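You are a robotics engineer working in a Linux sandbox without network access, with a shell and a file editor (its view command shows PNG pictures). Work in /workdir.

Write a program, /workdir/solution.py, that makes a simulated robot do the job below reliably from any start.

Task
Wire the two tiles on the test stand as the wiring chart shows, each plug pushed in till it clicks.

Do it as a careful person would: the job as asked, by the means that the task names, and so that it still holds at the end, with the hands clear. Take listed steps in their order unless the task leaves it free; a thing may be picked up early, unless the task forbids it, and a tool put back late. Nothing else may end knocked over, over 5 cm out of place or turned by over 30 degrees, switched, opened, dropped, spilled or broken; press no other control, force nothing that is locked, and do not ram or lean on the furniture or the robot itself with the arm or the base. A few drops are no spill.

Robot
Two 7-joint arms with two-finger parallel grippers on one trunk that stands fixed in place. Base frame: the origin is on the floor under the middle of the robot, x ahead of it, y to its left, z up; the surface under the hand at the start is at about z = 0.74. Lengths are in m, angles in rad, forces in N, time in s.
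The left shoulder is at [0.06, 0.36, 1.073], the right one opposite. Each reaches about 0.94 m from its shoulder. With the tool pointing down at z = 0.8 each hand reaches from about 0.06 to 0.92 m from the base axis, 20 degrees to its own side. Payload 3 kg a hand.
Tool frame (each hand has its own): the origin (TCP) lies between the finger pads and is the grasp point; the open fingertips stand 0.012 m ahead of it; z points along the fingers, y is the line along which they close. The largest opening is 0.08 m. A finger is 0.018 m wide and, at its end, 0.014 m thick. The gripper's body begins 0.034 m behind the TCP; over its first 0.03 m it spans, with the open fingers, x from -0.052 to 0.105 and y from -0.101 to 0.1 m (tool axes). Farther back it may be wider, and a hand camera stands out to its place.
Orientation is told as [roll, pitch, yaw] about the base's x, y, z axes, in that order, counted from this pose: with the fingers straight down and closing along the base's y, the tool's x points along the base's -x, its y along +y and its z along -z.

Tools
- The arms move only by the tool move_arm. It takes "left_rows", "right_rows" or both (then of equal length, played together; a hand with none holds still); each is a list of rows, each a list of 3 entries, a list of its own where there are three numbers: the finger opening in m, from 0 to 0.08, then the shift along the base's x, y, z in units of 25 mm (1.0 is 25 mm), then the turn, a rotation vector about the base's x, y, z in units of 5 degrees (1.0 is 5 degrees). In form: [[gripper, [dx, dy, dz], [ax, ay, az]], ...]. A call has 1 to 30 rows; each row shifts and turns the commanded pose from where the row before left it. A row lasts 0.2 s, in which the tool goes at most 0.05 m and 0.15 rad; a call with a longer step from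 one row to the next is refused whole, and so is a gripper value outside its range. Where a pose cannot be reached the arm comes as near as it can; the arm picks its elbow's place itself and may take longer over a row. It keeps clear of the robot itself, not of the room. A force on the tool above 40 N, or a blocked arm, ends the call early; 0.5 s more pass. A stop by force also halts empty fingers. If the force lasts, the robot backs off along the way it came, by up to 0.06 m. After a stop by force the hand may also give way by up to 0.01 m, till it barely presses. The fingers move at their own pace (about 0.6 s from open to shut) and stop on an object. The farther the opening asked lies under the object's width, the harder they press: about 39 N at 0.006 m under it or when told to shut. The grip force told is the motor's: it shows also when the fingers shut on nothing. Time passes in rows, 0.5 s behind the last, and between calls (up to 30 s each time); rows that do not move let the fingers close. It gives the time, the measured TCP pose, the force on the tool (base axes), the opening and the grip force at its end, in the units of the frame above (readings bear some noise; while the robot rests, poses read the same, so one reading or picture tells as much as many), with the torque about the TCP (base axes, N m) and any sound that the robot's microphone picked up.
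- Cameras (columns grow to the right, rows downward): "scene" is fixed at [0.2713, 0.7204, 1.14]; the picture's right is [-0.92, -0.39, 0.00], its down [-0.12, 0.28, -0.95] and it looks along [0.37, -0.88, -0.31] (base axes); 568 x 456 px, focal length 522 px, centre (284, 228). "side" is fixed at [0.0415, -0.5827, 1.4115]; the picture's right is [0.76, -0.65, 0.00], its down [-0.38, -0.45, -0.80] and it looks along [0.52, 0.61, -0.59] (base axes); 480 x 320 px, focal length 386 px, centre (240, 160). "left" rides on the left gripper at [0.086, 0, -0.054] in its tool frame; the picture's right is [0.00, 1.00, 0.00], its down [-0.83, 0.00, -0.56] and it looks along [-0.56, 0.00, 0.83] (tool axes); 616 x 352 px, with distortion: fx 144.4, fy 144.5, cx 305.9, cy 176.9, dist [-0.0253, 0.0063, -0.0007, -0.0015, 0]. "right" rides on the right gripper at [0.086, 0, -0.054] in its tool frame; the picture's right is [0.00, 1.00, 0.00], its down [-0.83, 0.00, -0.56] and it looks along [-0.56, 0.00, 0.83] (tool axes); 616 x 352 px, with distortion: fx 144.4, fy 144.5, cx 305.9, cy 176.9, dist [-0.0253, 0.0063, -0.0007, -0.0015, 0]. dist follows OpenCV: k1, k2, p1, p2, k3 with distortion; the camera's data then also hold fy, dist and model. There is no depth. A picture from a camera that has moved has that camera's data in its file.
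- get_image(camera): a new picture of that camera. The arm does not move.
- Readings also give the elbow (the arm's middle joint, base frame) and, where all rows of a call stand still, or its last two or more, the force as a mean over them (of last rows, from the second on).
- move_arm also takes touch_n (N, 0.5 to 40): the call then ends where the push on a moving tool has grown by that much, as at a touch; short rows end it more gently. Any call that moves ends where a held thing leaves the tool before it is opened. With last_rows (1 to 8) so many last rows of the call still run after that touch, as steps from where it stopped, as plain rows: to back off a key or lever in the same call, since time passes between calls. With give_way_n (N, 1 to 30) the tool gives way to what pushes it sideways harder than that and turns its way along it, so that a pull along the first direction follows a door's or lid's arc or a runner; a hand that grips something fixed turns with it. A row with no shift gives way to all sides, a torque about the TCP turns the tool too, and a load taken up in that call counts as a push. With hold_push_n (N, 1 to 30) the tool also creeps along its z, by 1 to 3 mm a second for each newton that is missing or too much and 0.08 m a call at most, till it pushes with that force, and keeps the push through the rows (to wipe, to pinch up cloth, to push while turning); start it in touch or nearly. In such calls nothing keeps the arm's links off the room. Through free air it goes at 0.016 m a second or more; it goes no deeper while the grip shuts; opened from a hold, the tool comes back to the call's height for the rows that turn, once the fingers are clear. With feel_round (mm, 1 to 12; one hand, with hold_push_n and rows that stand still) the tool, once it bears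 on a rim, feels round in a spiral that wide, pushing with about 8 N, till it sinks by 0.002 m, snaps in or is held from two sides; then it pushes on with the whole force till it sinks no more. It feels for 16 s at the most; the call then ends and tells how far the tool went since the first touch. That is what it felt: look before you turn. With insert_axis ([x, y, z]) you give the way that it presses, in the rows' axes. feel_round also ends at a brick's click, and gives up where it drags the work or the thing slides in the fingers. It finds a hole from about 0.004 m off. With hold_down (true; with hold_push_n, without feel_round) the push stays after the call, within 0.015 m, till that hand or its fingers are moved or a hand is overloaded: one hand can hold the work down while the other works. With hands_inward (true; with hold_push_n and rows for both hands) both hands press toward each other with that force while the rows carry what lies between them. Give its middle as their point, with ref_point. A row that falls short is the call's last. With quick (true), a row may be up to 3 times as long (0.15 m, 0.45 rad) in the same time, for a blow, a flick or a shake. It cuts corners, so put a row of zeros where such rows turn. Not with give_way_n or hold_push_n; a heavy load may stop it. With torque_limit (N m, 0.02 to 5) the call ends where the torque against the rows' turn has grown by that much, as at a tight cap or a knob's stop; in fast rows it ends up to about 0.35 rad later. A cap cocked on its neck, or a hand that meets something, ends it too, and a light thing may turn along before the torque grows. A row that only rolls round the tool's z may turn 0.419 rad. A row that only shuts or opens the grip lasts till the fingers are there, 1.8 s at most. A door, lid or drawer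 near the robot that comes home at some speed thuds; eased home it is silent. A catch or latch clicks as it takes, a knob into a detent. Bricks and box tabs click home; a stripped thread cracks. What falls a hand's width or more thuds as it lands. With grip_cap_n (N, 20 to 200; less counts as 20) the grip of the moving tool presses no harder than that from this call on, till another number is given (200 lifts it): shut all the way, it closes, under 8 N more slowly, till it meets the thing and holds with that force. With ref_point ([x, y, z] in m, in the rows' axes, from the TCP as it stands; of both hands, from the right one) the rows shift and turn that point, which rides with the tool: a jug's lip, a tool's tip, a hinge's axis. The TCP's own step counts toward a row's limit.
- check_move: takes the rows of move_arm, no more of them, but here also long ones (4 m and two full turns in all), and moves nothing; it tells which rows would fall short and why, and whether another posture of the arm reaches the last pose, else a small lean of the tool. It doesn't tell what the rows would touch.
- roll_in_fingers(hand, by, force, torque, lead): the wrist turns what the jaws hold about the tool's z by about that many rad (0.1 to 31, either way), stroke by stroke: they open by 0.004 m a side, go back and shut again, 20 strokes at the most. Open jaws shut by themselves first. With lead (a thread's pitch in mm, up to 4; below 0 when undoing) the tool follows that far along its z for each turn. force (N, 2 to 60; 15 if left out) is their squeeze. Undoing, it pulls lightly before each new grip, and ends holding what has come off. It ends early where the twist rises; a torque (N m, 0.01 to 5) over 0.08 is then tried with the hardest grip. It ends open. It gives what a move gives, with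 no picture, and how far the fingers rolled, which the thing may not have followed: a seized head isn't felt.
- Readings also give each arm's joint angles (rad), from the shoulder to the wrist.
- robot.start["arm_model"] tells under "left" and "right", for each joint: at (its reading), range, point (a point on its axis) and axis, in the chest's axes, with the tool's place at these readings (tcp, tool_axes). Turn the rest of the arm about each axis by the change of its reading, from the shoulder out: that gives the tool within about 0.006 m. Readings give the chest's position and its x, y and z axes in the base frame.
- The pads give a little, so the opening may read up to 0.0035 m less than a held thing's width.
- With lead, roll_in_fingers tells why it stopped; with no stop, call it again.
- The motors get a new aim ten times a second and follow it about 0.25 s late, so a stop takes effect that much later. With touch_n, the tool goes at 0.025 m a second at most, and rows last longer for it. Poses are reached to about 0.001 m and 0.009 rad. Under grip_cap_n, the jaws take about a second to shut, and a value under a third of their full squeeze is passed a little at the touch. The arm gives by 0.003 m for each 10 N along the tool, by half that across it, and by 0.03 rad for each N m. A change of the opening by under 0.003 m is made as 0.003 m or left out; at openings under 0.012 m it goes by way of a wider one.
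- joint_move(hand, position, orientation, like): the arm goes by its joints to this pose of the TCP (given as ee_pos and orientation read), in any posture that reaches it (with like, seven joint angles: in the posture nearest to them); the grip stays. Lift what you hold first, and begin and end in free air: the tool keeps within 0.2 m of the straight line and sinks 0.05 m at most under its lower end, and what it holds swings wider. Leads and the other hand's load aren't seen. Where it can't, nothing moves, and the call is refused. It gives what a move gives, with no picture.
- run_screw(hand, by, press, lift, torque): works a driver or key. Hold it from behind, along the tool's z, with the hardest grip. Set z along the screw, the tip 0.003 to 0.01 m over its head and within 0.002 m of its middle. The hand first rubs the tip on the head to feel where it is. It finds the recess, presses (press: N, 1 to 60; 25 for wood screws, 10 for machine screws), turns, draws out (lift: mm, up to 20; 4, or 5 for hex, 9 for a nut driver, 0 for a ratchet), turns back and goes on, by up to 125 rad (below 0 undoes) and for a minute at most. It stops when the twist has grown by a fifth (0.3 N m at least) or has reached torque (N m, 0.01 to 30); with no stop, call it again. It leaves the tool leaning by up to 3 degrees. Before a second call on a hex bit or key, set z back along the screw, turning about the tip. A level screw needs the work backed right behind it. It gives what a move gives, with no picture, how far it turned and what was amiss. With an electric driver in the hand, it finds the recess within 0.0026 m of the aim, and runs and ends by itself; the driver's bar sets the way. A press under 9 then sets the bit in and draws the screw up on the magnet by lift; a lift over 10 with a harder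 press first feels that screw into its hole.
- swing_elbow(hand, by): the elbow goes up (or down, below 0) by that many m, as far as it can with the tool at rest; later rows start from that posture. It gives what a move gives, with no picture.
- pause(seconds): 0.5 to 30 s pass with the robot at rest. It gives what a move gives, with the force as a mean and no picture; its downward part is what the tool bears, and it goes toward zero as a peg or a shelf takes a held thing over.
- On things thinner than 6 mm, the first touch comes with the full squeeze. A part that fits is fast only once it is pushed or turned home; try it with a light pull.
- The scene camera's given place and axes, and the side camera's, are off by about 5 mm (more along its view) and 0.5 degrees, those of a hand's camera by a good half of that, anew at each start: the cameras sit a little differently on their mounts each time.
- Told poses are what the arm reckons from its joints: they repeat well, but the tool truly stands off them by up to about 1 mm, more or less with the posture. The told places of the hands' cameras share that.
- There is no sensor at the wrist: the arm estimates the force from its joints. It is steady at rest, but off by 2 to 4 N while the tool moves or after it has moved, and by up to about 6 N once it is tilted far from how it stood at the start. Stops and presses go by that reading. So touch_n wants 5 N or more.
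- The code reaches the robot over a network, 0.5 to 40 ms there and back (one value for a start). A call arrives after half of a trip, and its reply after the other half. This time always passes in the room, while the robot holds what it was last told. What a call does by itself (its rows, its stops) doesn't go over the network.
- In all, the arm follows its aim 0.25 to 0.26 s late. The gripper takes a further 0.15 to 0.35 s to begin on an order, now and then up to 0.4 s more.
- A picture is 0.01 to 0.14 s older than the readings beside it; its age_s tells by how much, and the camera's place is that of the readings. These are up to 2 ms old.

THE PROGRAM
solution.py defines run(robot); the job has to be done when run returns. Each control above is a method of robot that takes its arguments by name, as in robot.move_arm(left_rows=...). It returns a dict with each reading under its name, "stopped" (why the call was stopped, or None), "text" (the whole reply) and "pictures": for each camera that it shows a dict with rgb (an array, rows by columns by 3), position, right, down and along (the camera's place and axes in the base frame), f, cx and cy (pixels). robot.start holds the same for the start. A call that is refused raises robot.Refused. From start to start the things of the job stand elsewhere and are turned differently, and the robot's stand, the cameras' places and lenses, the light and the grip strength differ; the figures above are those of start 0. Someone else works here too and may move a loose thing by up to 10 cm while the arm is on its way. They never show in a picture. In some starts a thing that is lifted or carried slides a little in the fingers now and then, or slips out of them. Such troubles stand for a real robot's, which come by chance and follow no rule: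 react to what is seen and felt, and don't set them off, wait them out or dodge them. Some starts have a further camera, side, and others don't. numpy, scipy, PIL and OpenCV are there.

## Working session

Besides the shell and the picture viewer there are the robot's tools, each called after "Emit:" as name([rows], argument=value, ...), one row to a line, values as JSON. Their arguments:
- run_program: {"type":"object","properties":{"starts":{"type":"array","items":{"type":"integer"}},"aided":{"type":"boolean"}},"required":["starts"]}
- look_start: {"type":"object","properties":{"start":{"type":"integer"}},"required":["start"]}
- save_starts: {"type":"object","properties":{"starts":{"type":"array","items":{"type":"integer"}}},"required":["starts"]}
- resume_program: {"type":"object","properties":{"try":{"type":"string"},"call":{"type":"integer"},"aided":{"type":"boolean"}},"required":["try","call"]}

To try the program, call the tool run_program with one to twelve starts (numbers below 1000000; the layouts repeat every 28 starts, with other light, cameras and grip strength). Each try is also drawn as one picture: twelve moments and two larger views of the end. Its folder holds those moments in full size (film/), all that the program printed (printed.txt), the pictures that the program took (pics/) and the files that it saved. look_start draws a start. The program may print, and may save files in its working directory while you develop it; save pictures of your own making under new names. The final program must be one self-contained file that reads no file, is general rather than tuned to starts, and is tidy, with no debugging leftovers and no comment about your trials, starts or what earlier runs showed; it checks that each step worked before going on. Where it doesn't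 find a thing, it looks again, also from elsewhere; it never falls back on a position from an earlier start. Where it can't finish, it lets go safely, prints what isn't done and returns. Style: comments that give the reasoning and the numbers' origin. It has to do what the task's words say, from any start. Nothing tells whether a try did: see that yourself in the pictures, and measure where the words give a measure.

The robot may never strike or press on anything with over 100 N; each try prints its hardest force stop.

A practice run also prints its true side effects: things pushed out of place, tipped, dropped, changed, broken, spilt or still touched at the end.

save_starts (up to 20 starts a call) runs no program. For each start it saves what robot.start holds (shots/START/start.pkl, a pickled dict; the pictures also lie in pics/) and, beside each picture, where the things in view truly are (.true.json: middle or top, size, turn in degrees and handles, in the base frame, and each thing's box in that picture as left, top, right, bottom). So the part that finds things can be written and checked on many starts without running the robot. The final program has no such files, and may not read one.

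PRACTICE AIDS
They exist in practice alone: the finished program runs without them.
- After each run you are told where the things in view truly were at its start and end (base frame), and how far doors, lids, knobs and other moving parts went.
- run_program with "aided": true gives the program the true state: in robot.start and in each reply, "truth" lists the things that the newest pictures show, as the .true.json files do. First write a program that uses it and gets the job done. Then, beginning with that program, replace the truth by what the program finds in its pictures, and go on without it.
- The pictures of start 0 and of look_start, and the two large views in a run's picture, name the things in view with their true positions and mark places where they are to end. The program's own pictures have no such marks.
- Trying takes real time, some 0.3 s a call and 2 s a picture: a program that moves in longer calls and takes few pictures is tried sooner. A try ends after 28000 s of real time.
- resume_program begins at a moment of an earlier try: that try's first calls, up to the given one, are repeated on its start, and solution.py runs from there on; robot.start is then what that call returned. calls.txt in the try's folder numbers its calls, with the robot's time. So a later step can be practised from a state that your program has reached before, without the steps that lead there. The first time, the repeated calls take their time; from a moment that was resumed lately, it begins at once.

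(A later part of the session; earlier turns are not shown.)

```bash
cd /workdir && cat fin/e_job.py
```

```text
# ----------------------------------------------------------------------------------------------------------------------
# The job
# ----------------------------------------------------------------------------------------------------------------------

HOLD_DOWN = 24          # on the stand's top: its friction then takes a plug's push, and the arm's stop is 16 N away
GIVE = 0.0003           # the arm's give for each newton, from the robot's description
# Where to aim in turn, as u and h from the socket's middle: twice at the middle, then round it by what it forgives.
AIMS = ((0, 0), (0, 0), (0, 0.002), (0, -0.002), (0.002, 0), (-0.002, 0))


class Job:
    def __init__(self, robot):
        self.robot, readings = robot, dict(robot.start)
        self.left, self.right = self.hands = [Hand(robot, readings, name) for name in ("left", "right")]
        self.stand, self.stand_known = None, False
        self.seated = set()     # the sockets in which a plug has clicked
        self.strangers = []     # see find_leads
        self.reached_for = []   # where the fingers went down since the last click, so that no failure is kept up
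        self.askew = 0          # how often a plug has sat askew in the fingers since the last click

    def other(self, hand):
        return self.right if hand is self.left else self.left

    def nearer_first(self, point):
        return sorted(self.hands, key=lambda hand: -hand.side * point[1])

    def bring(self, hand, *poses):
        self.other(hand).park()
        hand.travel(*poses)

    def empty_sockets(self):
        return [name for name in SOCKETS if name not in self.seated]

    def unwired(self):
        return [(colour, link) for colour, link in CHART if not set(link) <= self.seated]

    def times_reached_for(self, point):
        return sum(np.linalg.norm((point - old)[:2]) < 0.012 for old in self.reached_for)

    # ---- Looking

    def locate_stand(self):
        """Look over the bench from one place after another, until two thirds of the sockets' score is seen."""
        for place in ((0.5, 0.05, 0.98), (0.5, -0.12, 0.98), (0.42, 0.18, 1.0), (0.56, -0.02, 1.02)):
            hand = self.nearer_first(place)[0]
            self.bring(hand, (np.array(place), leaning(0, rad(10))))
            score, stand = search_stand(hand.look())
            if score > 6 and all(self.measure_stand(each, stand) for each in (hand, self.other(hand))):
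                self.stand, self.stand_known = hand.stand, True
                return
        raise Setback("the test stand was not found")

    def measure_stand(self, hand, stand):
        """Measure the stand with a hand's camera and, the first time, that camera's mount along with it."""
        # The u on the hand's own side, d, h, turn and tilt of each view. The low ones are where the plugs will go
        # in, and are left out when cords hang there.
        low = [] if self.seated else [(0.06, 0.05, 0.02, 0, 23), (0.16, 0.05, 0.02, 0, 23)]
        places = [(0.12, 0.08, 0.13, 0, 10), (0.1, 0.06, 0.08, 0, 0), (0.06, 0.10, 0.06, -25, 23), *low,
                  (0.16, 0.10, 0.06, 25, 23)]
        views = []

        def pose(u, d, h, slew, tilt):
            return stand.point(-hand.side * u, d, h), leaning(stand.heading - hand.side * rad(slew), rad(tilt))

        def sightings():
            return [sighting for view in views for sighting in sight_sockets(view, stand, self.empty_sockets())]

        self.bring(hand, *[pose(*place) for place in places])
        for place in places:
            hand.reach(pose(*place))
            views.append(hand.look())
            if len(views) == 2:     # the two high views must bear the stand out before the hand goes down before it
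                if len(sightings()) < len(self.empty_sockets()) / 2:
                    return False
                stand, _ = fit_stand(stand, sightings(), 0.02)
        for _ in range(2):
            stand, miss = fit_stand(stand, sightings(), 0.02, None if hand.stand else hand.camera)
        if miss > 0.6:              # half as much again as a sighting's own error
            return False
        hand.stand = stand
        return True

    def overview(self, u, back=0.0):
        """Look down on the bench before the stand, from the usual distance or from so much farther back."""
        if not self.stand_known:
            self.locate_stand()
        # Leaning back by 10 degrees, the camera sees from the sockets to 0.34 m before them.
        pose = self.stand.point(u, 0.135 + back, 0.13), leaning(self.stand.heading, rad(-10))
        hand = self.nearer_first(pose[0])[0]
        self.bring(hand, pose)
        view = hand.look()
        if not back:            # from farther away the sockets are too small to judge by
            self.check_stand(view, hand.stand)
        return view

    def check_stand(self, view, stand):
        """Check by the sockets that the stand is still in its place, and that no plug has come out."""
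        sightings = sight_sockets(view, stand, SOCKETS)
        shift = np.linalg.norm(fit_stand(stand, sightings, 0.01)[0].origin - stand.origin) if sightings else 0
        # A shift under half the sockets' search range is made up for when aiming. The fingers hide three at the most.
        if shift > 0.007 or sockets_in_place(view, stand) < len(SOCKETS) / 2:
            self.stand_known = False
            raise Setback("the test stand has moved")
        self.seated -= {name for _, name, _ in sightings}

    def across(self, lead):
        return np.mean([self.stand.local(plug.centre)[0] for plug in lead.ends])

    def find_lead(self, colour, link):
        """The scene round a link's lead: the one that is begun, or else the outermost one on the link's side."""
        middle, begun, best = np.mean([SOCKETS[socket] for socket in link]), self.seated & set(link), None
        outward = -1 if middle < -0.01 else 1
        first = middle * (1.8 if colour == "red" else 0.6)      # red leads are best sought outside the yellow ones
        # A cord is lost where it leaves the picture, so further views are taken from the sides and from farther back.
        for offset, back in ((0, 0), (0.13, 0), (0, 0.09), (-0.13, 0), (0.24, 0.09), (-0.24, 0.09)):
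            u = np.clip(first + outward * offset, -0.32, 0.32)
            view = self.overview(u, back)
            leads = find_leads(view, self.stand, colour, self.seated, self.strangers)
            fitting = [lead for lead in leads if {lead.ends[1].socket} - {None} == begun]
            if not fitting:
                continue
            lead = max(fitting, key=lambda lead: outward * self.across(lead))
            # One view is enough if the cord is followed well, the pairing is sure, and it is not seen from aside.
            doubt = lack(UNSEEN / 2, lead.cost) + lack(lead.margin, CLEAR_MARGIN)
            doubt += 200 * lack(0.16, abs(self.across(lead) - u))
            if not best or doubt < best[0]:
                best = doubt, view, [lead] + [other for other in leads if other is not lead]
            if doubt == 0:
                break
        if not best:
            raise Setback(f"no {colour} lead was found")
        _, view, leads = best
        return Scene(view, self.stand, leads + find_leads(view, self.stand, OTHER_COLOUR[colour], self.seated))

    # ---- Choosing the next step

    def grips(self, scene, plug, wired, ways=((0, FULL_TILT), (0, TILT)), patience=2):
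        """The best grips on a plug that have room while these sockets are wired. A way is (half turn, tilt)."""
        if cord_room(self.stand, plug.centre, wired) < ROOM or self.times_reached_for(plug.centre) >= patience:
            return []
        plugs, cords, rated = scene.plug_points(but=plug), scene.cord_points(but=plug), []
        # The play is what the open fingers leave beside the body: less where neighbours are close.
        for (rank, (flip, tilt)), slew, play in product(enumerate(ways), rad([0, 12, -12, 24, -24, 36, -36]),
                                                        (0.013, 0.006)):
            grip = Grip(flip + slew, tilt, WIDTH[plug.colour] / np.cos(slew) + 0.018 * abs(np.tan(slew)) + play)
            pose = grip_pose(plug, grip)
            spot = pose[0], plug.heading + grip.slew
            blocked = under_fingers(plugs, *spot, grip.opening) or (tilt > TILT and under_camera(plugs, *spot))
            if not blocked and hand_room(self.stand, pose, wired) > 0.005:
                on_cord = under_fingers(cords, *spot, grip.opening)
                rated.append((abs(slew) + 0.1 * rank + 0.15 * (play < 0.01) + 0.5 * on_cord, grip))
        return [grip for _, grip in sorted(rated)[:8]]

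    def first_end(self, lead, link):
        """Which plug goes first into which socket, so that its partner is left lying free: (plug, socket)."""
        ends = sorted(lead.ends, key=lambda plug: self.stand.local(plug.centre)[0])

        def trouble(i, j):
            """The partner should not be pulled along, nor end under the hanging cord; left is best put to left."""
            u, partner = SOCKETS[link[j]], ends[1 - i]
            span = np.linalg.norm(self.stand.point(u, 0.04) - partner.centre + TAIL * partner.axes[:, 0])
            aside = (self.stand.local(partner.centre)[0] - u) * (1 - 2 * i)
            way = abs(self.stand.local(ends[i].centre)[0] - u)
            return lack(0.17, span) + 1.5 * lack(aside, 0.07) + 0.04 * (i != j) + 0.05 * way

        i, j = min(product((0, 1), repeat=2), key=lambda choice: trouble(*choice))
        return ends[i], link[j]

    def clear_way(self, scene, link):
        """Move one plug of another lead that this link's cord would bury or shut in. Tells whether it did."""
        after = self.seated | set(link)
        for lead in scene.leads[1:]:
            for plug in (end for end in lead.ends if not end.socket):
                buried = cord_room(self.stand, plug.centre, link) < ROOM
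                if buried or (self.grips(scene, plug, self.seated) and not self.grips(scene, plug, after)):
                    # A red plug has to stay free through both yellow links.
                    before_it = {s for colour, sockets in CHART for s in sockets if colour == "yellow" != plug.colour}
                    if self.relocate(Site(scene, lead, plug, after | before_it)):
                        return True
        return False

    def advance(self, colour, link, make_room):
        """Take one step toward a link: put a plug in, or move one to a better place."""
        scene = self.find_lead(colour, link)
        lead = scene.leads[0]
        if make_room and self.clear_way(scene, link):
            return
        sure = lead.margin >= CLEAR_MARGIN
        if lead.ends[1].socket:
            plug, (socket,) = lead.ends[0], set(link) - self.seated
        else:
            plug, socket = self.first_end(lead, link)
            partner, (second,), then = lead.partner(plug), set(link) - {socket}, self.seated | {socket}
            if make_room and not self.grips(scene, partner, then):
                if self.relocate(Site(scene, lead, partner, then, second)):
                    return
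            self.strangers = [end for end in scene.loose if end is not plug and not (end is partner and sure)]
        site = Site(scene, lead, plug, self.seated, socket)
        # The second plug decides what is joined. While its pairing is unsure it is only moved, which shows its cord.
        if sure or not lead.ends[1].socket:
            # Each hand serves the sockets of its own half, which leaves the other half to the holding hand.
            hands = [hand for hand in self.nearer_first(plug.centre + self.stand.point(SOCKETS[socket]))
                     if hand.side * SOCKETS[socket] <= 0]
            for grip, hand in product(self.grips(scene, plug, self.seated), hands):
                home = self.stand.point(SOCKETS[socket], 0.017, GRIP_POINT[2]), leaning(self.stand.heading, grip.tilt)
                onward = [self.stage(socket, grip), home]
                if hand.can_follow(self.course(grip_pose(plug, grip), onward)):
                    self.connect(hand, site, grip, socket, onward)
                    return
        if not self.relocate(site):
            self.reached_for.clear()
            raise Setback("neither hand can get at the plug or its cord")

    # ---- Taking a plug and putting it down

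    def course(self, pose, onward):
        """Down to a grip's pose, up again, out from the stand if it lies beside it, and on through further poses."""
        (u, d, _), height = self.stand.local(pose[0]), max(onward[0][0][2], pose[0][2])
        clear = self.stand.point(u, max(d, 0.05)), pose[1]
        return [at_height(pose, FREE_AIR), pose, at_height(pose, height), at_height(clear, height), *onward]

    def close_in(self, hand, site, grip):
        """Measure a plug anew on the way down to it, from 0.14 m above the bench and from 0.05 m above the plug."""
        def checked(plug):
            if plug.likeness < 0.6:
                raise Setback("the plug is not where it was seen")
            return plug

        seen, overview, lying = site.plug, site.scene.view, hand.stand.lying(0)[2]
        hand.reach(at_height(grip_pose(seen, grip), TABLE + 0.14))
        above = hand.look()
        plug = flat = fit_plug(Plug(seen.colour, np.r_[seen.centre[:2], lying], seen.heading), [above],
                               (0.01, 0.01, 0, 0.3, 0))
        if flat.likeness < 0.75:    # it may hang from its cord, higher up on the ray along which it was seen
            ray = overview.eye - seen.centre
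            guesses = [Plug(seen.colour, seen.centre + ray * rise / ray[2], seen.heading)
                       for rise in (0.012, 0.024, 0.036)]
            plug = likeliest([flat] + [fit_plug(guess, [overview, above], (0.01, 0.01, 0.01, 0.3, 0.3))
                                       for guess in guesses])
        hand.reach((grip_pose(checked(plug), grip)[0] + UP * 0.05, hand.pose[1]), touch_n=TUG)
        near = hand.look()
        if plug is flat:
            plug = flat = fit_plug(flat, [near], (0.004, 0.004, 0, 0.3, 0), close=True)
        # Two views also give height and pitch. Where these are within their own error, lying flat is the surer fit.
        guesses = [plug, Plug(seen.colour, plug.centre + UP * 0.006, plug.heading, plug.pitch - 0.4)]
        plug = likeliest(fit_plug(guess, [above, near], (0.006, 0.003, 0.006, 0.2, 0.3), close=True)
                         for guess in guesses)
        return checked(flat if abs(plug.pitch) < rad(5) and plug.centre[2] < lying + 0.003 else plug)

    def pick(self, hand, site, grip, onward):
        """Take a plug and carry it to the first onward pose. Gives its middle in the tool's frame."""
        self.reached_for.append(site.plug.centre)
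        self.bring(hand, *self.course(grip_pose(site.plug, grip), onward))
        hand.opening = grip.opening
        plug = self.close_in(hand, site, grip)
        pose = grip_pose(plug, grip)
        if hand_room(self.stand, pose, self.seated) < 0.002:
            raise Setback("the plug lies too near the stand")
        hand.reach(shifted(pose, UP * 0.025), pose, touch_n=TUG)
        hand.grip(0)
        # A data plug on its side reads 2 mm narrower, and a cord caught beside the body 3 mm wider.
        if not -0.0015 < hand.read("width") - WIDTH[plug.colour] < 0.0025:
            raise Setback("the fingers did not close on the plug alone")
        pose = hand.pose
        for _ in range(2):          # a single stop may be the force reading's error; a second one is a taut cord
            stopped = hand.move(*self.course(hand.pose, onward[:1])[2:], touch_n=TUG)
            if not hand.holding:
                raise Setback("the plug slipped out of the fingers")
            if not stopped:
                return (plug.centre - pose[0]) @ pose[1] * (1, 0, 1)        # the pads centre it between them
        self.put_down(hand, pose)
        raise Setback("a cord is caught")

    def put_down(self, hand, pose):
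        """Lower a plug to just above the bench, or onto whatever lies there, before letting go."""
        for _ in range(3):
            hand.move(at_height(pose, hand.pose[0][2]), shifted(pose, UP * 0.002), touch_n=TUG)
            if hand.is_at(pose, 0.025) or not hand.holding:
                break
        hand.let_go()

    # ---- Moving a plug to a better place. Each way tells whether it could be used.

    def relocate(self, site):
        return self.carry(site) or self.rake(site) or self.drag(site)

    def carry(self, site):
        """Take the plug by any grip, also upright or from its nose, and lay it down pointing toward the stand."""
        plug, stand = site.plug, self.stand
        grips = self.grips(site.scene, plug, self.seated, list(product((0, np.pi), (TILT, 0))), patience=3)
        for grip, spot, hand in product(grips, site.spots(), self.nearer_first(plug.centre)):
            held_heading = plug.heading + np.arctan(np.tan(grip.slew))
            swing = np.clip(wrap(stand.heading - held_heading), -rad(100), rad(100))    # what the wrist can turn
            source, goal = grip_pose(plug, grip), grip_pose(Plug(plug.colour, spot, plug.heading + swing), grip)
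            low = at_height(goal, SKIM)
            free = stand.local(source[0])[1] > 0.03 and all(
                hand_room(stand, pose, self.seated) > 0.005 and cord_room(stand, pose[0], self.seated) > 0.015
                for pose in between(self.course(source, [low])[3], low, 0.02, 0.2))
            onward = [low if free else at_height(goal, CARRY), goal]
            if hand_room(stand, goal, self.seated) > 0.005 and hand.can_follow(self.course(source, onward)):
                self.pick(hand, site, grip, onward)
                self.put_down(hand, goal)
                return True
        return False

    def begin_stroke(self, source, goal, heading, tilt, lift, opening):
        """Bring a hand over the start of a stroke along the bench. Gives the hand and the stroke's poses, or None."""
        tips = 0.012 * np.cos(tilt) + 0.009 * np.sin(tilt)          # the fingertips' lowest edge below the TCP
        axes = leaning(heading, tilt)
        for hand in self.nearer_first(source):
            low = hand.stand.origin[2] - SOCKET_HEIGHT + tips
            heights = FREE_AIR, low, low + lift, low + lift, low + lift / 3
            poses = [at_height((place, axes), z) for place, z in zip([source] * 3 + [goal] * 2, heights)]
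            room = min(hand_room(self.stand, pose, self.seated) for pose in poses[1:])
            if not self.times_reached_for(source) and room > 0.004 and hand.can_follow(poses):
                self.reached_for.append(source)
                self.bring(hand, *poses)
                hand.opening = opening
                hand.reach(at_height(poses[1], TABLE + 0.08), touch_n=TUG)
                return hand, poses[1:]
        return None

    def rake(self, site):
        """Draw the plug away from the stand with the nearly shut fingertips."""
        for source, goal in site.rakes(self.seated):
            if stroke := self.begin_stroke(source, goal, self.stand.heading, TILT, 0, 0.004):
                hand, poses = stroke
                hand.move(poses[0], touch_n=TUG)
                hand.move(poses[-1], touch_n=TUG)
                hand.move(shifted(hand.pose, 0.012 * self.stand.inward + 0.005 * UP), touch_n=TUG)   # come off it
                hand.move(at_height(hand.pose, FREE_AIR))
                return True
        return False

    def drag(self, site):
        """Pinch the cord where it lies free, and pull the plug out by it."""
        plugs, inward = site.scene.plug_points(), self.stand.heading
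        for (source, heading, goal), flip in product(site.drags(self.seated), (0, np.pi)):
            heading = inward + np.arctan(np.tan(heading - inward)) + flip
            if under_fingers(plugs, source, heading, CORD_GAP):
                continue
            if stroke := self.begin_stroke(source, goal, heading, 0, 0.01, CORD_GAP):
                hand, (down, up, *onward) = stroke
                # A cord that arches is not where a slanting view puts it. From here the camera looks along it.
                offset = cord_offset(hand.look(), site.plug.colour, source, heading)
                hand.move(shifted(hand.pose, offset), shifted(down, offset), touch_n=TUG)
                hand.grip(0)
                if not hand.holding:
                    raise Setback("the fingers missed the cord")
                hand.move(shifted(up, offset), *onward, touch_n=TUG)
                hand.let_go()
                return True
        return False

    # ---- Plugging in

    def stage(self, socket, grip, aside=0.0):
        """The pose before and above a socket from which the camera sees both the held plug and the sockets."""
        place = self.stand.point(SOCKETS[socket] + aside, 0.05)
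        return at_height((place, leaning(self.stand.heading, grip.tilt)), CARRY)

    def connect(self, hand, site, grip, socket, onward):
        """Take a plug and push it into its socket. If it does not go in, it is laid back on the bench."""
        # The look is taken from a little aside, where the plug does not hide the socket, and first the cord's side.
        aside = 0.025 * np.sign(self.stand.local(site.partner.centre)[0] - SOCKETS[socket])
        held = self.pick(hand, site, grip, [self.stage(socket, grip, aside), *onward])
        try:
            for attempt, (u, h) in enumerate(AIMS):
                nose, axes = self.take_aim(hand, site.plug.colour, held, grip, trust=1 if attempt % 2 else 0.5)
                front = hand.stand.point(SOCKETS[socket] + u, 0.005, h) - axes @ nose, axes
                hand.reach(self.stage(socket, grip))
                with self.stand_held_down(self.other(hand), socket):
                    # The first push is gentle. Later ones go as near to the arm's own stop at 40 N as a step allows.
                    if self.push_home(hand, front, *((22, 36) if attempt else (15, 30))):
                        self.seated.add(socket)
                        self.reached_for, self.askew = [], 0
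                        hand.grip(0.026)        # 5 mm beside the body, and still clear of the next socket's plug
                        hand.move(shifted(hand.pose, UP * 0.06 - self.stand.inward * 0.015))
                        return
                aside = -aside
                hand.reach(self.stage(socket, grip, aside), touch_n=TUG)
            raise Setback("the plug does not go in")
        finally:
            if hand.holding:
                hand.move(self.stage(socket, grip), touch_n=2 * TUG)
                self.other(hand).park()
                goals = [grip_pose(Plug(site.plug.colour, spot, hand.stand.heading), grip._replace(slew=0))
                         for spot in site.spots()]
                self.put_down(hand, next((goal for goal in goals if hand.can_follow([hand.pose, goal])), goals[0]))

    def take_aim(self, hand, colour, held, grip, trust):
        """Measure the sockets and the held plug in one picture, so that the camera's error is the same for both.

        Gives the nose's tip in the tool's frame, and the tool's axes that point the plug straight in. From behind,
        the plug is seen no better than it was on the bench, so a small slide is believed only as far as the trust.
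        """
        view, (place, axes) = hand.look(), hand.pose
        if not hand.holding:
            raise Setback("the plug slipped out of the fingers")
        if sightings := sight_sockets(view, hand.stand, self.empty_sockets()):
            hand.stand, _ = fit_stand(hand.stand, sightings, 0.002)
        expected = Plug(colour, place + axes @ held, hand.stand.heading)
        plug = fit_plug(expected, [view], (0.001, 0.002, 0.003, 0, 0.2), close=True, pale=True)
        slide = (plug.centre - expected.centre) @ expected.axes
        # The wrist makes up for pitch between the least tilt and 34 degrees, and the socket takes 3 more.
        tilts = LEAST_TILT, rad(34)
        upright = tilts[0] - rad(3) < grip.tilt - plug.pitch < tilts[1] + rad(3)
        if plug.likeness < 0.5 or not upright or np.abs(slide).max() > 0.005:
            self.askew += 1
            if self.askew % 3:      # where new grips change nothing, the picture may be wrong: the push will tell
                raise Setback("the plug sits askew in the fingers")
            trust = float(plug.likeness > 0.8)
        elif plug.pitch > rad(3) or abs(slide[2]) > 0.0025:         # beyond the fit's error, so it has truly slid
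            trust = 1
        centre = expected.centre + expected.axes @ (slide * (trust, 1, trust))
        plug = Plug(colour, centre, expected.heading, trust * plug.pitch)
        # Pushed nose up, a plug buckles at the pads and jams, so the aim errs by a degree the other way.
        tilt = np.clip(grip.tilt - plug.pitch - rad(1), *tilts)
        return (plug.centre + TIP[colour] * plug.axes[:, 0] - place) @ axes, leaning(plug.heading, tilt)

    @contextmanager
    def stand_held_down(self, holder, socket):
        """Press the shut fingertips on the stand's top, at its front edge, where they also keep it from tipping."""
        # The holder keeps a gripper's width from the socket, and leans away from the other hand.
        u = np.clip(SOCKETS[socket] - holder.side * 0.22, -0.225, 0.225)
        heading = self.stand.heading - holder.side * rad(60)
        top = holder.stand.point(u, -0.013, STAND_BOX[1][2] + 0.016), leaning(heading, rad(30))
        try:
            holder.travel(shifted(top, UP * 0.1 - along(heading) * 0.04), top)
            holder.opening = 0
            holder.reach(shifted(top, UP * 0.005))
            holder.play([STILL])
            wanted = holder.read("force")[2] + HOLD_DOWN            # counted from the reading in free air
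            for _ in range(6):
                missing = wanted - holder.read("force")[2]
                if missing < 4:
                    break
                holder.nudge(-UP * min(0.005, 0.93 * missing * GIVE))
            if wanted - holder.read("force")[2] > HOLD_DOWN / 2:
                self.stand_known = False
                raise Setback("the stand is not under the holding hand")
            yield
        finally:
            holder.move(at_height(holder.pose, FREE_AIR + 0.04))

    def push_home(self, hand, front, at_rim, inside):
        """Push in from 5 mm before the socket in small steps until the click, or else draw back. Tells if it clicked.

        The two limits are for a nose that bears on the rim, within the first 3 mm, and for one that is inside.
        """
        inward = hand.stand.inward
        hand.reach(shifted(front, UP * 0.015 - inward * 0.004), front, touch_n=TUG)
        hand.move(front)            # takes up what is left of the way, and gives a force reading at rest
        rest, hand.clicked = hand.read("force"), False
        for step in [0.005] * 2 + [0.002] * 14:     # in all: the gap, the nose's 12 mm and the arm's give at 40 N
            stopped = hand.nudge(inward * step)
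            force, depth = (rest - hand.read("force")) @ inward, (hand.pose[0] - front[0]) @ inward - 0.005
            if hand.clicked or stopped or force > (at_rim if depth < 0.003 else inside):
                break
        if not stopped:             # ease off, or the hand would spring forward when the fingers open
            hand.nudge(-inward * max(0, force - 4) * 1.2 * GIVE)
        if not hand.clicked:
            hand.move(shifted(front, -inward * 0.004))
        return hand.clicked

    # ---- The whole job

    def attempt(self, what, step, *arguments):
        """Run a step. After a setback, say what it was and bring the hands up, empty."""
        try:
            step(*arguments)
        except (Setback, self.robot.Refused) as setback:
            print(f"{what}: {setback}")
            for hand in self.hands:
                if hand.pose[0][2] < FREE_AIR - 0.01:
                    hand.let_go()

    def wire(self, colour, link):
        # With two leads of a colour half in, their loose ends could be mixed up.
        begun = [other for other_colour, other in self.unwired() if other_colour == colour and self.seated & set(other)]
        if begun and link not in begun:
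            return
        for step in range(16):      # two steps would do; making room for others must not use up all of the rest
            if set(link) <= self.seated:
                return
            self.attempt(" - ".join(link), self.advance, colour, link, step < 7)

    def work(self):
        for _ in range(2):          # the second round is for what failed, or was found open at the last look
            for colour, link in self.unwired():
                self.wire(colour, link)
            for u in (-0.1, 0.1):
                self.attempt("last look", self.overview, u)
            if not self.unwired():
                break
        for hand in self.hands:
            self.attempt("parking", hand.park)
        missing = [" - ".join(link) for _, link in self.unwired()]
        print("Not wired: " + "; ".join(missing) if missing else "All four leads clicked home.")


def run(robot):
    Job(robot).work()
```

Emit:
run_program(starts=[210,211,213,215,216,217,219,221])

```text
start 210: the program ran to its end; ended at 566 s after 385 calls; force stops 0; side effects: none; picture: runs/039_start210/film.png
truly, at the start (base frame, m): power lead middle [0.48, 0.23, 0.743]; power plug middle [0.558, 0.302, 0.747], turned -74.0 degrees; power plug middle [0.585, 0.21, 0.747], turned -74.0 degrees; data lead middle [0.49, 0.109, 0.743]; data plug middle [0.594, 0.138, 0.747], turned -101.0 degrees; data plug middle [0.576, 0.043, 0.747], turned -101.0 degrees; data lead middle [0.511, -0.083, 0.743]; data plug middle [0.604, -0.03, 0.747], turned -87.0 degrees; data plug middle [0.61, -0.126, 0.747], turned -87.0 degrees; power lead middle [0.558, -0.353, 0.743]; power plug middle [0.611, -0.261, 0.747], turned -57.0 degrees; power plug middle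 [0.664, -0.341, 0.747], turned -57.0 degrees; tile test stand middle [0.71, 0.069, 0.801], turned -89.0 degrees; thumb nut middle [0.47, 0.468, 0.747], turned -90.0 degrees; thumb nut middle [0.54, 0.468, 0.747], turned -90.0 degrees; buzzer middle [0.54, 0.53, 0.753], turned -90.0 degrees
truly, at the end (base frame, m): power lead middle [0.572, 0.164, 0.789]; power plug middle [0.652, 0.113, 0.802], turned -91.0 degrees; power plug middle [0.649, 0.227, 0.802], turned -86.0 degrees; data lead middle [0.574, 0.177, 0.785]; data plug middle [0.65, 0.289, 0.802], turned -86.0 degrees; data plug middle [0.655, 0.069, 0.802], turned -91.0 degrees; data lead middle [0.582, 0.069, 0.778]; data plug middle [0.657, -0.029, 0.802], turned -90.0 degrees; data plug middle [0.653, 0.166, 0.802], turned -88.0 degrees; power lead middle [0.579, -0.024, 0.781]; power plug middle [0.656, -0.091, 0.802], turned -90.0 degrees; power plug middle [0.654, 0.024, 0.802], turned -88.0 degrees; thumb nut middle [0.47, 0.468, 0.747], turned -90.0 degrees; thumb nut middle [0.54, 0.468, 0.747], turned -90.0 degrees; controller card middle [0.468, 0.53, 0.747], turned -90.0 degrees; buzzer middle [0.54, 0.53, 0.753], turned -90.0 degrees
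All four leads clicked home.

start 211: the program ran to its end; ended at 565 s after 386 calls; force stops 0; side effects: none; picture: runs/039_start211/film.png
truly, at the start (base frame, m): power lead middle [0.493, 0.216, 0.743]; power plug middle [0.581, 0.275, 0.747], turned -83.0 degrees; power plug middle [0.592, 0.18, 0.747], turned -83.0 degrees; data lead middle [0.512, 0.089, 0.743]; data plug middle [0.618, 0.11, 0.747], turned -105.0 degrees; data plug middle [0.593, 0.018, 0.747], turned -105.0 degrees; data lead middle [0.57, -0.036, 0.743]; data plug middle [0.674, -0.005, 0.747], turned -93.0 degrees; data plug middle [0.657, -0.095, 0.747], turned -102.0 degrees; power lead middle [0.556, -0.144, 0.743]; power plug middle [0.662, -0.157, 0.747], turned -120.0 degrees; power plug middle [0.61, -0.235, 0.747], turned -124.0 degrees
truly, at the end (base frame, m): power lead middle [0.64, 0.148, 0.79]; power plug middle [0.724, 0.105, 0.802], turned -85.0 degrees; power plug middle [0.71, 0.219, 0.802], turned -81.0 degrees; data lead middle [0.64, 0.163, 0.784]; data plug middle [0.706, 0.281, 0.802], turned -82.0 degrees; data plug middle [0.73, 0.062, 0.802], turned -86.0 degrees; data lead middle [0.646, 0.053, 0.785]; data plug middle [0.719, 0.158, 0.802], turned -82.0 degrees; data plug middle [0.74, -0.035, 0.802], turned -86.0 degrees; power lead middle [0.663, -0.034, 0.784]; power plug middle [0.745, -0.097, 0.802], turned -85.0 degrees; power plug middle [0.733, 0.017, 0.802], turned -83.0 degrees; thumb nut middle [0.57, 0.468, 0.747], turned -90.0 degrees; controller card middle [0.568, 0.53, 0.747], turned -90.0 degrees; thumb nut middle [0.64, 0.468, 0.747], turned -90.0 degrees; buzzer middle [0.64, 0.53, 0.753], turned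 -90.0 degrees
All four leads clicked home.

start 213: the program ran to its end; ended at 543 s after 371 calls; force stops 0; side effects: none; picture: runs/039_start213/film.png
truly, at the start (base frame, m): power lead middle [0.482, 0.16, 0.743]; power plug middle [0.571, 0.217, 0.747], turned -84.0 degrees; power plug middle [0.581, 0.122, 0.747], turned -84.0 degrees; data lead middle [0.565, 0.0, 0.744]; data plug middle [0.67, 0.025, 0.747], turned -103.0 degrees; data plug middle [0.648, -0.069, 0.747], turned -103.0 degrees; data lead middle [0.558, -0.068, 0.743]; data plug middle [0.656, -0.023, 0.747], turned -92.0 degrees; data plug middle [0.653, -0.119, 0.747], turned -91.0 degrees; power lead middle [0.531, -0.192, 0.743]; power plug middle [0.637, -0.189, 0.747], turned -115.0 degrees; power plug middle [0.597, -0.276, 0.747], turned -115.0 degrees; thumb nut middle [0.57, 0.468, 0.747], turned -90.0 degrees; thumb nut middle [0.64, 0.468, 0.747], turned -90.0 degrees; controller card middle [0.568, 0.53, 0.747], turned -90.0 degrees; buzzer middle [0.64, 0.53, 0.753], turned -90.0 degrees
truly, at the end (base frame, m): power lead middle [0.62, 0.117, 0.786]; power plug middle [0.712, 0.175, 0.802], turned -89.0 degrees; power plug middle [0.714, 0.059, 0.802], turned -89.0 degrees; data lead middle [0.645, 0.128, 0.78]; data plug middle [0.715, 0.016, 0.802], turned -92.0 degrees; data plug middle [0.712, 0.237, 0.802], turned -88.0 degrees; data lead middle [0.631, 0.014, 0.785]; data plug middle [0.714, 0.113, 0.802], turned -88.0 degrees; data plug middle [0.718, -0.082, 0.802], turned -90.0 degrees; power lead middle [0.64, -0.076, 0.783]; power plug middle [0.717, -0.144, 0.802], turned -90.0 degrees; power plug middle [0.715, -0.029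, 0.802], turned -89.0 degrees; thumb nut middle [0.57, 0.468, 0.747], turned -90.0 degrees; controller card middle [0.568, 0.53, 0.747], turned -90.0 degrees; thumb nut middle [0.64, 0.468, 0.747], turned -90.0 degrees; buzzer middle [0.64, 0.53, 0.753], turned -90.0 degrees
All four leads clicked home.

start 215: the program ran to its end; ended at 643 s after 427 calls; force stops 0; side effects: none; picture: runs/039_start215/film.png
truly, at the start (base frame, m): power lead middle [0.571, 0.284, 0.743]; power plug middle [0.664, 0.335, 0.747], turned -88.0 degrees; power plug middle [0.668, 0.239, 0.747], turned -88.0 degrees; data lead middle [0.505, 0.09, 0.743]; data plug middle [0.612, 0.101, 0.747], turned -111.0 degrees; data plug middle [0.578, 0.011, 0.747], turned -111.0 degrees; data lead middle [0.581, -0.077, 0.743]; data plug middle [0.68, -0.035, 0.747], turned -93.0 degrees; data plug middle [0.674, -0.131, 0.747], turned -93.0 degrees; power lead middle [0.479, -0.178, 0.743]; power plug middle [0.582, -0.153, 0.747], turned -103.0 degrees; power plug middle [0.561, -0.246, 0.747], turned -103.0 degrees; thumb nut middle [0.64, 0.468, 0.747], turned -90.0 degrees; thumb nut middle [0.57, 0.468, 0.747], turned -90.0 degrees; buzzer middle [0.64, 0.53, 0.753], turned -90.0 degrees; controller card middle [0.568, 0.53, 0.747], turned -90.0 degrees
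truly, at the end (base frame, m): power lead middle [0.672, 0.074, 0.802]; power plug middle [0.717, 0.052, 0.802], turned -86.0 degrees; power plug middle [0.714, 0.167, 0.802], turned -87.0 degrees; data lead middle [0.639, 0.116, 0.785]; data plug middle [0.713, 0.229, 0.802], turned -86.0 degrees; data plug middle [0.721, 0.008, 0.802], turned -90.0 degrees; data lead middle [0.636, 0.006, 0.785]; data plug middle [0.718, 0.105, 0.802], turned -87.0 degrees; data plug middle [0.723, -0.09, 0.802], turned -91.0 degrees; power lead middle [0.646, -0.085, 0.783]; power plug middle [0.724, -0.152, 0.802], turned -90.0 degrees; power plug middle [0.721, -0.037, 0.802], turned -88.0 degrees; thumb nut middle [0.57, 0.468, 0.747], turned -90.0 degrees; controller card middle [0.568, 0.53, 0.747], turned -90.0 degrees; thumb nut middle [0.64, 0.468, 0.747], turned -90.0 degrees; buzzer middle [0.64, 0.53, 0.753], turned -90.0 degrees
All four leads clicked home.

start 216: the program ran to its end; ended at 554 s after 385 calls; force stops 0; side effects: none; picture: runs/039_start216/film.png
truly, at the start (base frame, m): power lead middle [0.418, 0.228, 0.743]; power plug middle [0.523, 0.24, 0.747], turned -110.0 degrees; power plug middle [0.49, 0.15, 0.747], turned -110.0 degrees; data lead middle [0.505, 0.078, 0.743]; data plug middle [0.612, 0.088, 0.747], turned -111.0 degrees; data plug middle [0.577, -0.002, 0.747], turned -111.0 degrees; data lead middle [0.524, -0.193, 0.743]; data plug middle [0.599, -0.115, 0.747], turned -70.0 degrees; data plug middle [0.631, -0.206, 0.747], turned -70.0 degrees; power lead middle [0.549, -0.317, 0.743]; power plug middle [0.648, -0.278, 0.747], turned -95.0 degrees; power plug middle [0.639, -0.374, 0.747],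 turned -95.0 degrees; tile test stand middle [0.745, -0.033, 0.801], turned -92.0 degrees; thumb nut middle [0.52, 0.418, 0.747], turned -90.0 degrees
truly, at the end (base frame, m): power lead middle [0.614, 0.062, 0.79]; power plug middle [0.689, 0.014, 0.802], turned -94.0 degrees; power plug middle [0.692, 0.128, 0.802], turned -89.0 degrees; data lead middle [0.614, 0.081, 0.786]; data plug middle [0.697, 0.19, 0.802], turned -89.0 degrees; data plug middle [0.69, -0.03, 0.802], turned -94.0 degrees; data lead middle [0.618, -0.026, 0.777]; data plug middle [0.687, -0.129, 0.802], turned -93.0 degrees; data plug middle [0.693, 0.067, 0.802], turned -91.0 degrees; power lead middle [0.61, -0.117, 0.787]; power plug middle [0.683, -0.19, 0.802], turned -93.0 degrees; power plug middle [0.687, -0.075, 0.802], turned -92.0 degrees; thumb nut middle [0.52, 0.418, 0.747], turned -90.0 degrees; controller card middle [0.518, 0.48, 0.747], turned -90.0 degrees; buzzer middle [0.59, 0.48, 0.753], turned -90.0 degrees; thumb nut middle [0.59, 0.418, 0.747], turned -90.0 degrees
All four leads clicked home.

start 217: the program ran to its end; ended at 609 s after 394 calls; force stops 0; side effects: none; picture: runs/039_start217/film.png
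truly, at the start (base frame, m): power lead middle [0.479, 0.217, 0.743]; power plug middle [0.562, 0.283, 0.747], turned -78.0 degrees; power plug middle [0.582, 0.19, 0.747], turned -78.0 degrees; data lead middle [0.45, -0.03, 0.743]; data plug middle [0.541, 0.028, 0.747], turned -84.0 degrees; data plug middle [0.55, -0.067, 0.747], turned -84.0 degrees; data lead middle [0.462, -0.095, 0.744]; data plug middle [0.545, -0.026, 0.747], turned -77.0 degrees; data plug middle [0.567, -0.119, 0.747], turned -76.0 degrees; power lead middle [0.42, -0.278, 0.743]; power plug middle [0.47, -0.184, 0.747], turned -55.0 degrees; power plug middle [0.525, -0.263, 0.747], turned -55.0 degrees; thumb nut middle [0.54, 0.468, 0.747], turned -90.0 degrees; tile test stand middle [0.704, 0.029, 0.801], turned -93.0 degrees; thumb nut middle [0.47, 0.468, 0.747], turned -90.0 degrees; buzzer middle [0.54, 0.53, 0.753], turned -90.0 degrees
truly, at the end (base frame, m): power lead middle [0.575, 0.131, 0.787]; power plug middle [0.65, 0.076, 0.802], turned -95.0 degrees; power plug middle [0.656, 0.191, 0.802], turned -91.0 degrees; data lead middle [0.587, 0.143, 0.785]; data plug middle [0.649, 0.033, 0.802], turned -96.0 degrees; data plug middle [0.662, 0.253, 0.802], turned -92.0 degrees; data lead middle [0.567, 0.034, 0.782]; data plug middle [0.655, 0.129, 0.802], turned -92.0 degrees; data plug middle [0.644, -0.066, 0.802], turned -94.0 degrees; power lead middle [0.567, -0.054, 0.787]; power plug middle [0.639, -0.128, 0.802], turned -94.0 degrees; power plug middle [0.645, -0.012, 0.802], turned -93.0 degrees; thumb nut middle [0.47, 0.468, 0.747], turned -90.0 degrees; thumb nut middle [0.54, 0.468, 0.747], turned -90.0 degrees; controller card middle [0.468, 0.53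, 0.747], turned -90.0 degrees; buzzer middle [0.54, 0.53, 0.753], turned -90.0 degrees
All four leads clicked home.

start 219: the program ran to its end; ended at 517 s after 370 calls; force stops 0; side effects: none; picture: runs/039_start219/film.png
truly, at the start (base frame, m): power lead middle [0.524, 0.274, 0.743]; power plug middle [0.63, 0.271, 0.747], turned -119.0 degrees; power plug middle [0.584, 0.186, 0.747], turned -118.0 degrees; data lead middle [0.555, 0.071, 0.743]; data plug middle [0.639, 0.139, 0.747], turned -77.0 degrees; data plug middle [0.66, 0.045, 0.747], turned -77.0 degrees; data lead middle [0.547, -0.115, 0.743]; data plug middle [0.62, -0.036, 0.747], turned -69.0 degrees; data plug middle [0.654, -0.126, 0.747], turned -69.0 degrees; power lead middle [0.608, -0.335, 0.743]; power plug middle [0.667, -0.247, 0.747], turned -61.0 degrees; power plug middle [0.714, -0.33, 0.747], turned -61.0 degrees; tile test stand middle [0.772, -0.004, 0.801], turned -86.0 degrees; thumb nut middle [0.57, 0.468, 0.747], turned -90.0 degrees; thumb nut middle [0.64, 0.468, 0.747], turned -90.0 degrees
truly, at the end (base frame, m): power lead middle [0.63, 0.085, 0.789]; power plug middle [0.712, 0.037, 0.802], turned -88.0 degrees; power plug middle [0.704, 0.151, 0.802], turned -84.0 degrees; data lead middle [0.632, 0.097, 0.783]; data plug middle [0.703, 0.213, 0.802], turned -84.0 degrees; data plug middle [0.717, -0.007, 0.802], turned -89.0 degrees; data lead middle [0.633, -0.013, 0.785]; data plug middle [0.711, 0.09, 0.802], turned -85.0 degrees; data plug middle [0.724, -0.105, 0.802], turned -87.0 degrees; power lead middle [0.647, -0.099, 0.784]; power plug middle [0.726, -0.167, 0.802], turned -88.0 degrees; power plug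 middle [0.719, -0.052, 0.802], turned -86.0 degrees; thumb nut middle [0.57, 0.468, 0.747], turned -90.0 degrees; controller card middle [0.568, 0.53, 0.747], turned -90.0 degrees; thumb nut middle [0.64, 0.468, 0.747], turned -90.0 degrees; buzzer middle [0.64, 0.53, 0.753], turned -90.0 degrees
All four leads clicked home.

start 221: the program ran to its end; ended at 584 s after 398 calls; force stops 0; side effects: none; picture: runs/039_start221/film.png
truly, at the start (base frame, m): power lead middle [0.563, 0.242, 0.743]; power plug middle [0.669, 0.241, 0.747], turned -118.0 degrees; power plug middle [0.624, 0.156, 0.747], turned -118.0 degrees; data lead middle [0.584, 0.048, 0.743]; data plug middle [0.675, 0.105, 0.747], turned -84.0 degrees; data plug middle [0.684, 0.01, 0.747], turned -84.0 degrees; data lead middle [0.579, -0.111, 0.743]; data plug middle [0.683, -0.081, 0.747], turned -100.0 degrees; data plug middle [0.666, -0.175, 0.747], turned -100.0 degrees; power lead middle [0.596, -0.192, 0.744]; power plug middle [0.677, -0.123, 0.747], turned -76.0 degrees; power plug middle [0.7, -0.216, 0.747], turned -76.0 degrees; tile test stand middle [0.827, -0.029, 0.801], turned -86.0 degrees; thumb nut middle [0.62, 0.418, 0.747], turned -90.0 degrees; thumb nut middle [0.69, 0.418, 0.747], turned -90.0 degrees; buzzer middle [0.69, 0.48, 0.753], turned -90.0 degrees
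truly, at the end (base frame, m): power lead middle [0.685, 0.061, 0.787]; power plug middle [0.767, 0.012, 0.802], turned -88.0 degrees; power plug middle [0.758, 0.126, 0.802], turned -83.0 degrees; data lead middle [0.687, 0.072, 0.783]; data plug middle [0.755, 0.188, 0.802], turned -84.0 degrees; data plug middle [0.772, -0.032, 0.802], turned -87.0 degrees; data lead middle [0.689, -0.04, 0.782]; data plug middle [0.764, 0.064, 0.802], turned -84.0 degrees; data plug middle [0.78, -0.13, 0.802], turned -87.0 degrees; power lead middle [0.686, -0.143, 0.785]; power plug middle [0.774, -0.077, 0.802], turned -85.0 degrees; power plug middle [0.782, -0.192, 0.802], turned -86.0 degrees; thumb nut middle [0.62, 0.418, 0.747], turned -90.0 degrees; controller card middle [0.618, 0.48, 0.747], turned -90.0 degrees; sign surround middle [0.53, 0.585, 0.752], turned -90.0 degrees; red dot matrix block middle [0.618, 0.545, 0.747], turned -80.0 degrees
All four leads clicked home.
```

View /workdir/runs/039_start215/film.png

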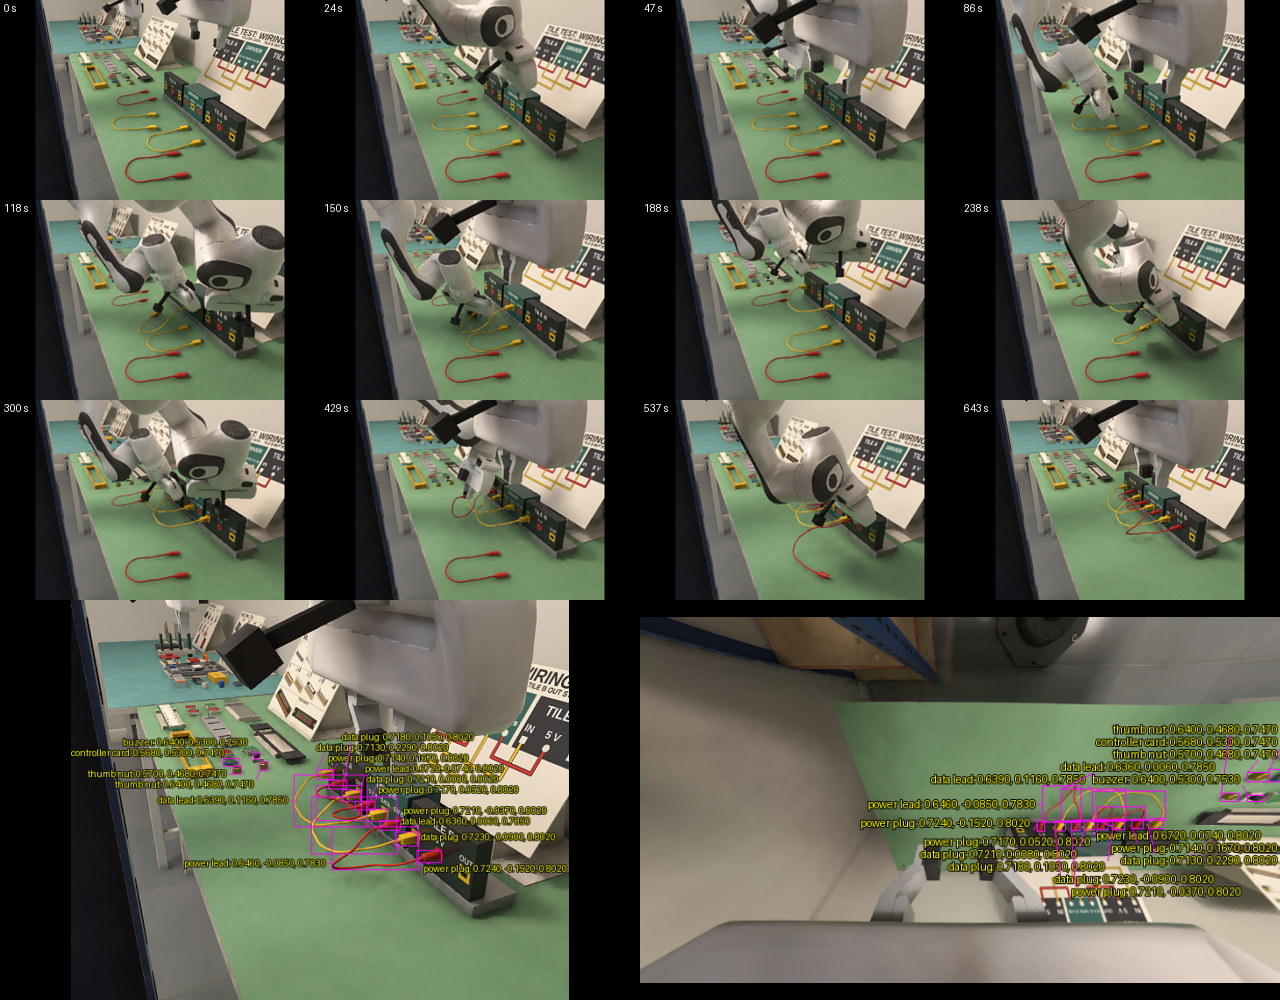

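```bash
cd /workdir && cat chk.py; ls runs/039_start215; for r in runs/03[789]_*; do echo "$r: $(tr '\n' '|' < $r/printed.txt | cut -c1-600)"; done
```

```text
import sys,pickle,numpy as np,collections
U={"AI":-222,"A5":-160,"AO":-98,"5A":-44,"DA":0,"5B":44,"BI":98,"B5":160,"BO":222}
WANT={frozenset(x) for x in(("AI","DA"),("AO","BI"),("A5","5A"),("5B","B5"))}
for run in sys.argv[1:]:
    L=pickle.load(open(run+'/log.pkl','rb')); c=[k for n,k,r in L if n=='tag' and k[0]=='cal'][-1]; o,h=c[4],c[5]
    got=set(); ds=[]
    for r in [r for n,k,r in L if n=='get_image'][-2:]:
        leads=[]
        for t in r.get('truth',[]):
            if t['name'].endswith('lead'): leads.append([])
            elif t['name'].endswith('plug') and leads:
                p=(np.array(t['centre'])-o)*1e3; u=p@[np.sin(h),-np.cos(h),0]; d=-p@[np.cos(h),np.sin(h),0]
                n=min(U,key=lambda n:abs(U[n]-u)); ok=abs(U[n]-u)<5 and abs(p[2])<4 and d<17; leads[-1].append(n if ok else '?'); ds.append(round(d))
        got|={frozenset(l) for l in leads if len(l)==2}
    C=collections.Counter(k[0] if k[0]!='push' else 'push'+'-+'[k[1]] for n,k,r in L if n=='tag')
    st=sum(1 for n,k,r in L[1:] if n!='tag' and r.get('stopped') and '40 N' in r['stopped'] or n!='tag' and 'passed its limit' in (r.get('stopped') or ''))
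    print(run[5:],'OK ' if got==WANT else 'BAD %s'%[sorted(g) for g in got],'d',(min(ds),max(ds)) if ds else '',sum(n!='tag' for n,k,r in L),{k:C[k] for k in('SETBACK','push-','shift','rake','drag','tug','refused') if C[k]},'stops %d'%st if st else '')
calls.txt
film
film.png
pics
printed.txt
solution.py
runs/037_start198: driver 5V B - tile B 5V: the plug sits askew in the fingers|driver 5V B - tile B 5V: the plug sits askew in the fingers|All four leads clicked home.|
runs/037_start199: All four leads clicked home.|
runs/037_start200: All four leads clicked home.|
runs/037_start202: All four leads clicked home.|
runs/037_start207: tile A 5V - driver 5V A: the plug lies too near the stand|tile A 5V - driver 5V A: the plug lies too near the stand|tile A 5V - driver 5V A: the plug lies too near the stand|tile A 5V - driver 5V A: the fingers missed the cord|tile A 5V - driver 5V A: the fingers missed the cord|tile A 5V - driver 5V A: the plug slipped out of the fingers|All four leads clicked home.|
runs/037_start208: All four leads clicked home.|
runs/037_start212: All four leads clicked home.|
runs/037_start214: All four leads clicked home.|
runs/037_start218: All four leads clicked home.|
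runs/037_start220: All four leads clicked home.|
runs/037_start222: All four leads clicked home.|
runs/037_start223: All four leads clicked home.|
runs/038_start196: All four leads clicked home.|
runs/038_start197: All four leads clicked home.|
runs/038_start201: All four leads clicked home.|
runs/038_start203: All four leads clicked home.|
runs/038_start204: All four leads clicked home.|
runs/038_start205: All four leads clicked home.|
runs/038_start206: All four leads clicked home.|
runs/038_start209: All four leads clicked home.|
runs/039_start210: All four leads clicked home.|
runs/039_start211: All four leads clicked home.|
runs/039_start213: All four leads clicked home.|
runs/039_start215: All four leads clicked home.|
runs/039_start216: All four leads clicked home.|
runs/039_start217: All four leads clicked home.|
runs/039_start219: All four leads clicked home.|
runs/039_start221: All four leads clicked home.|
```

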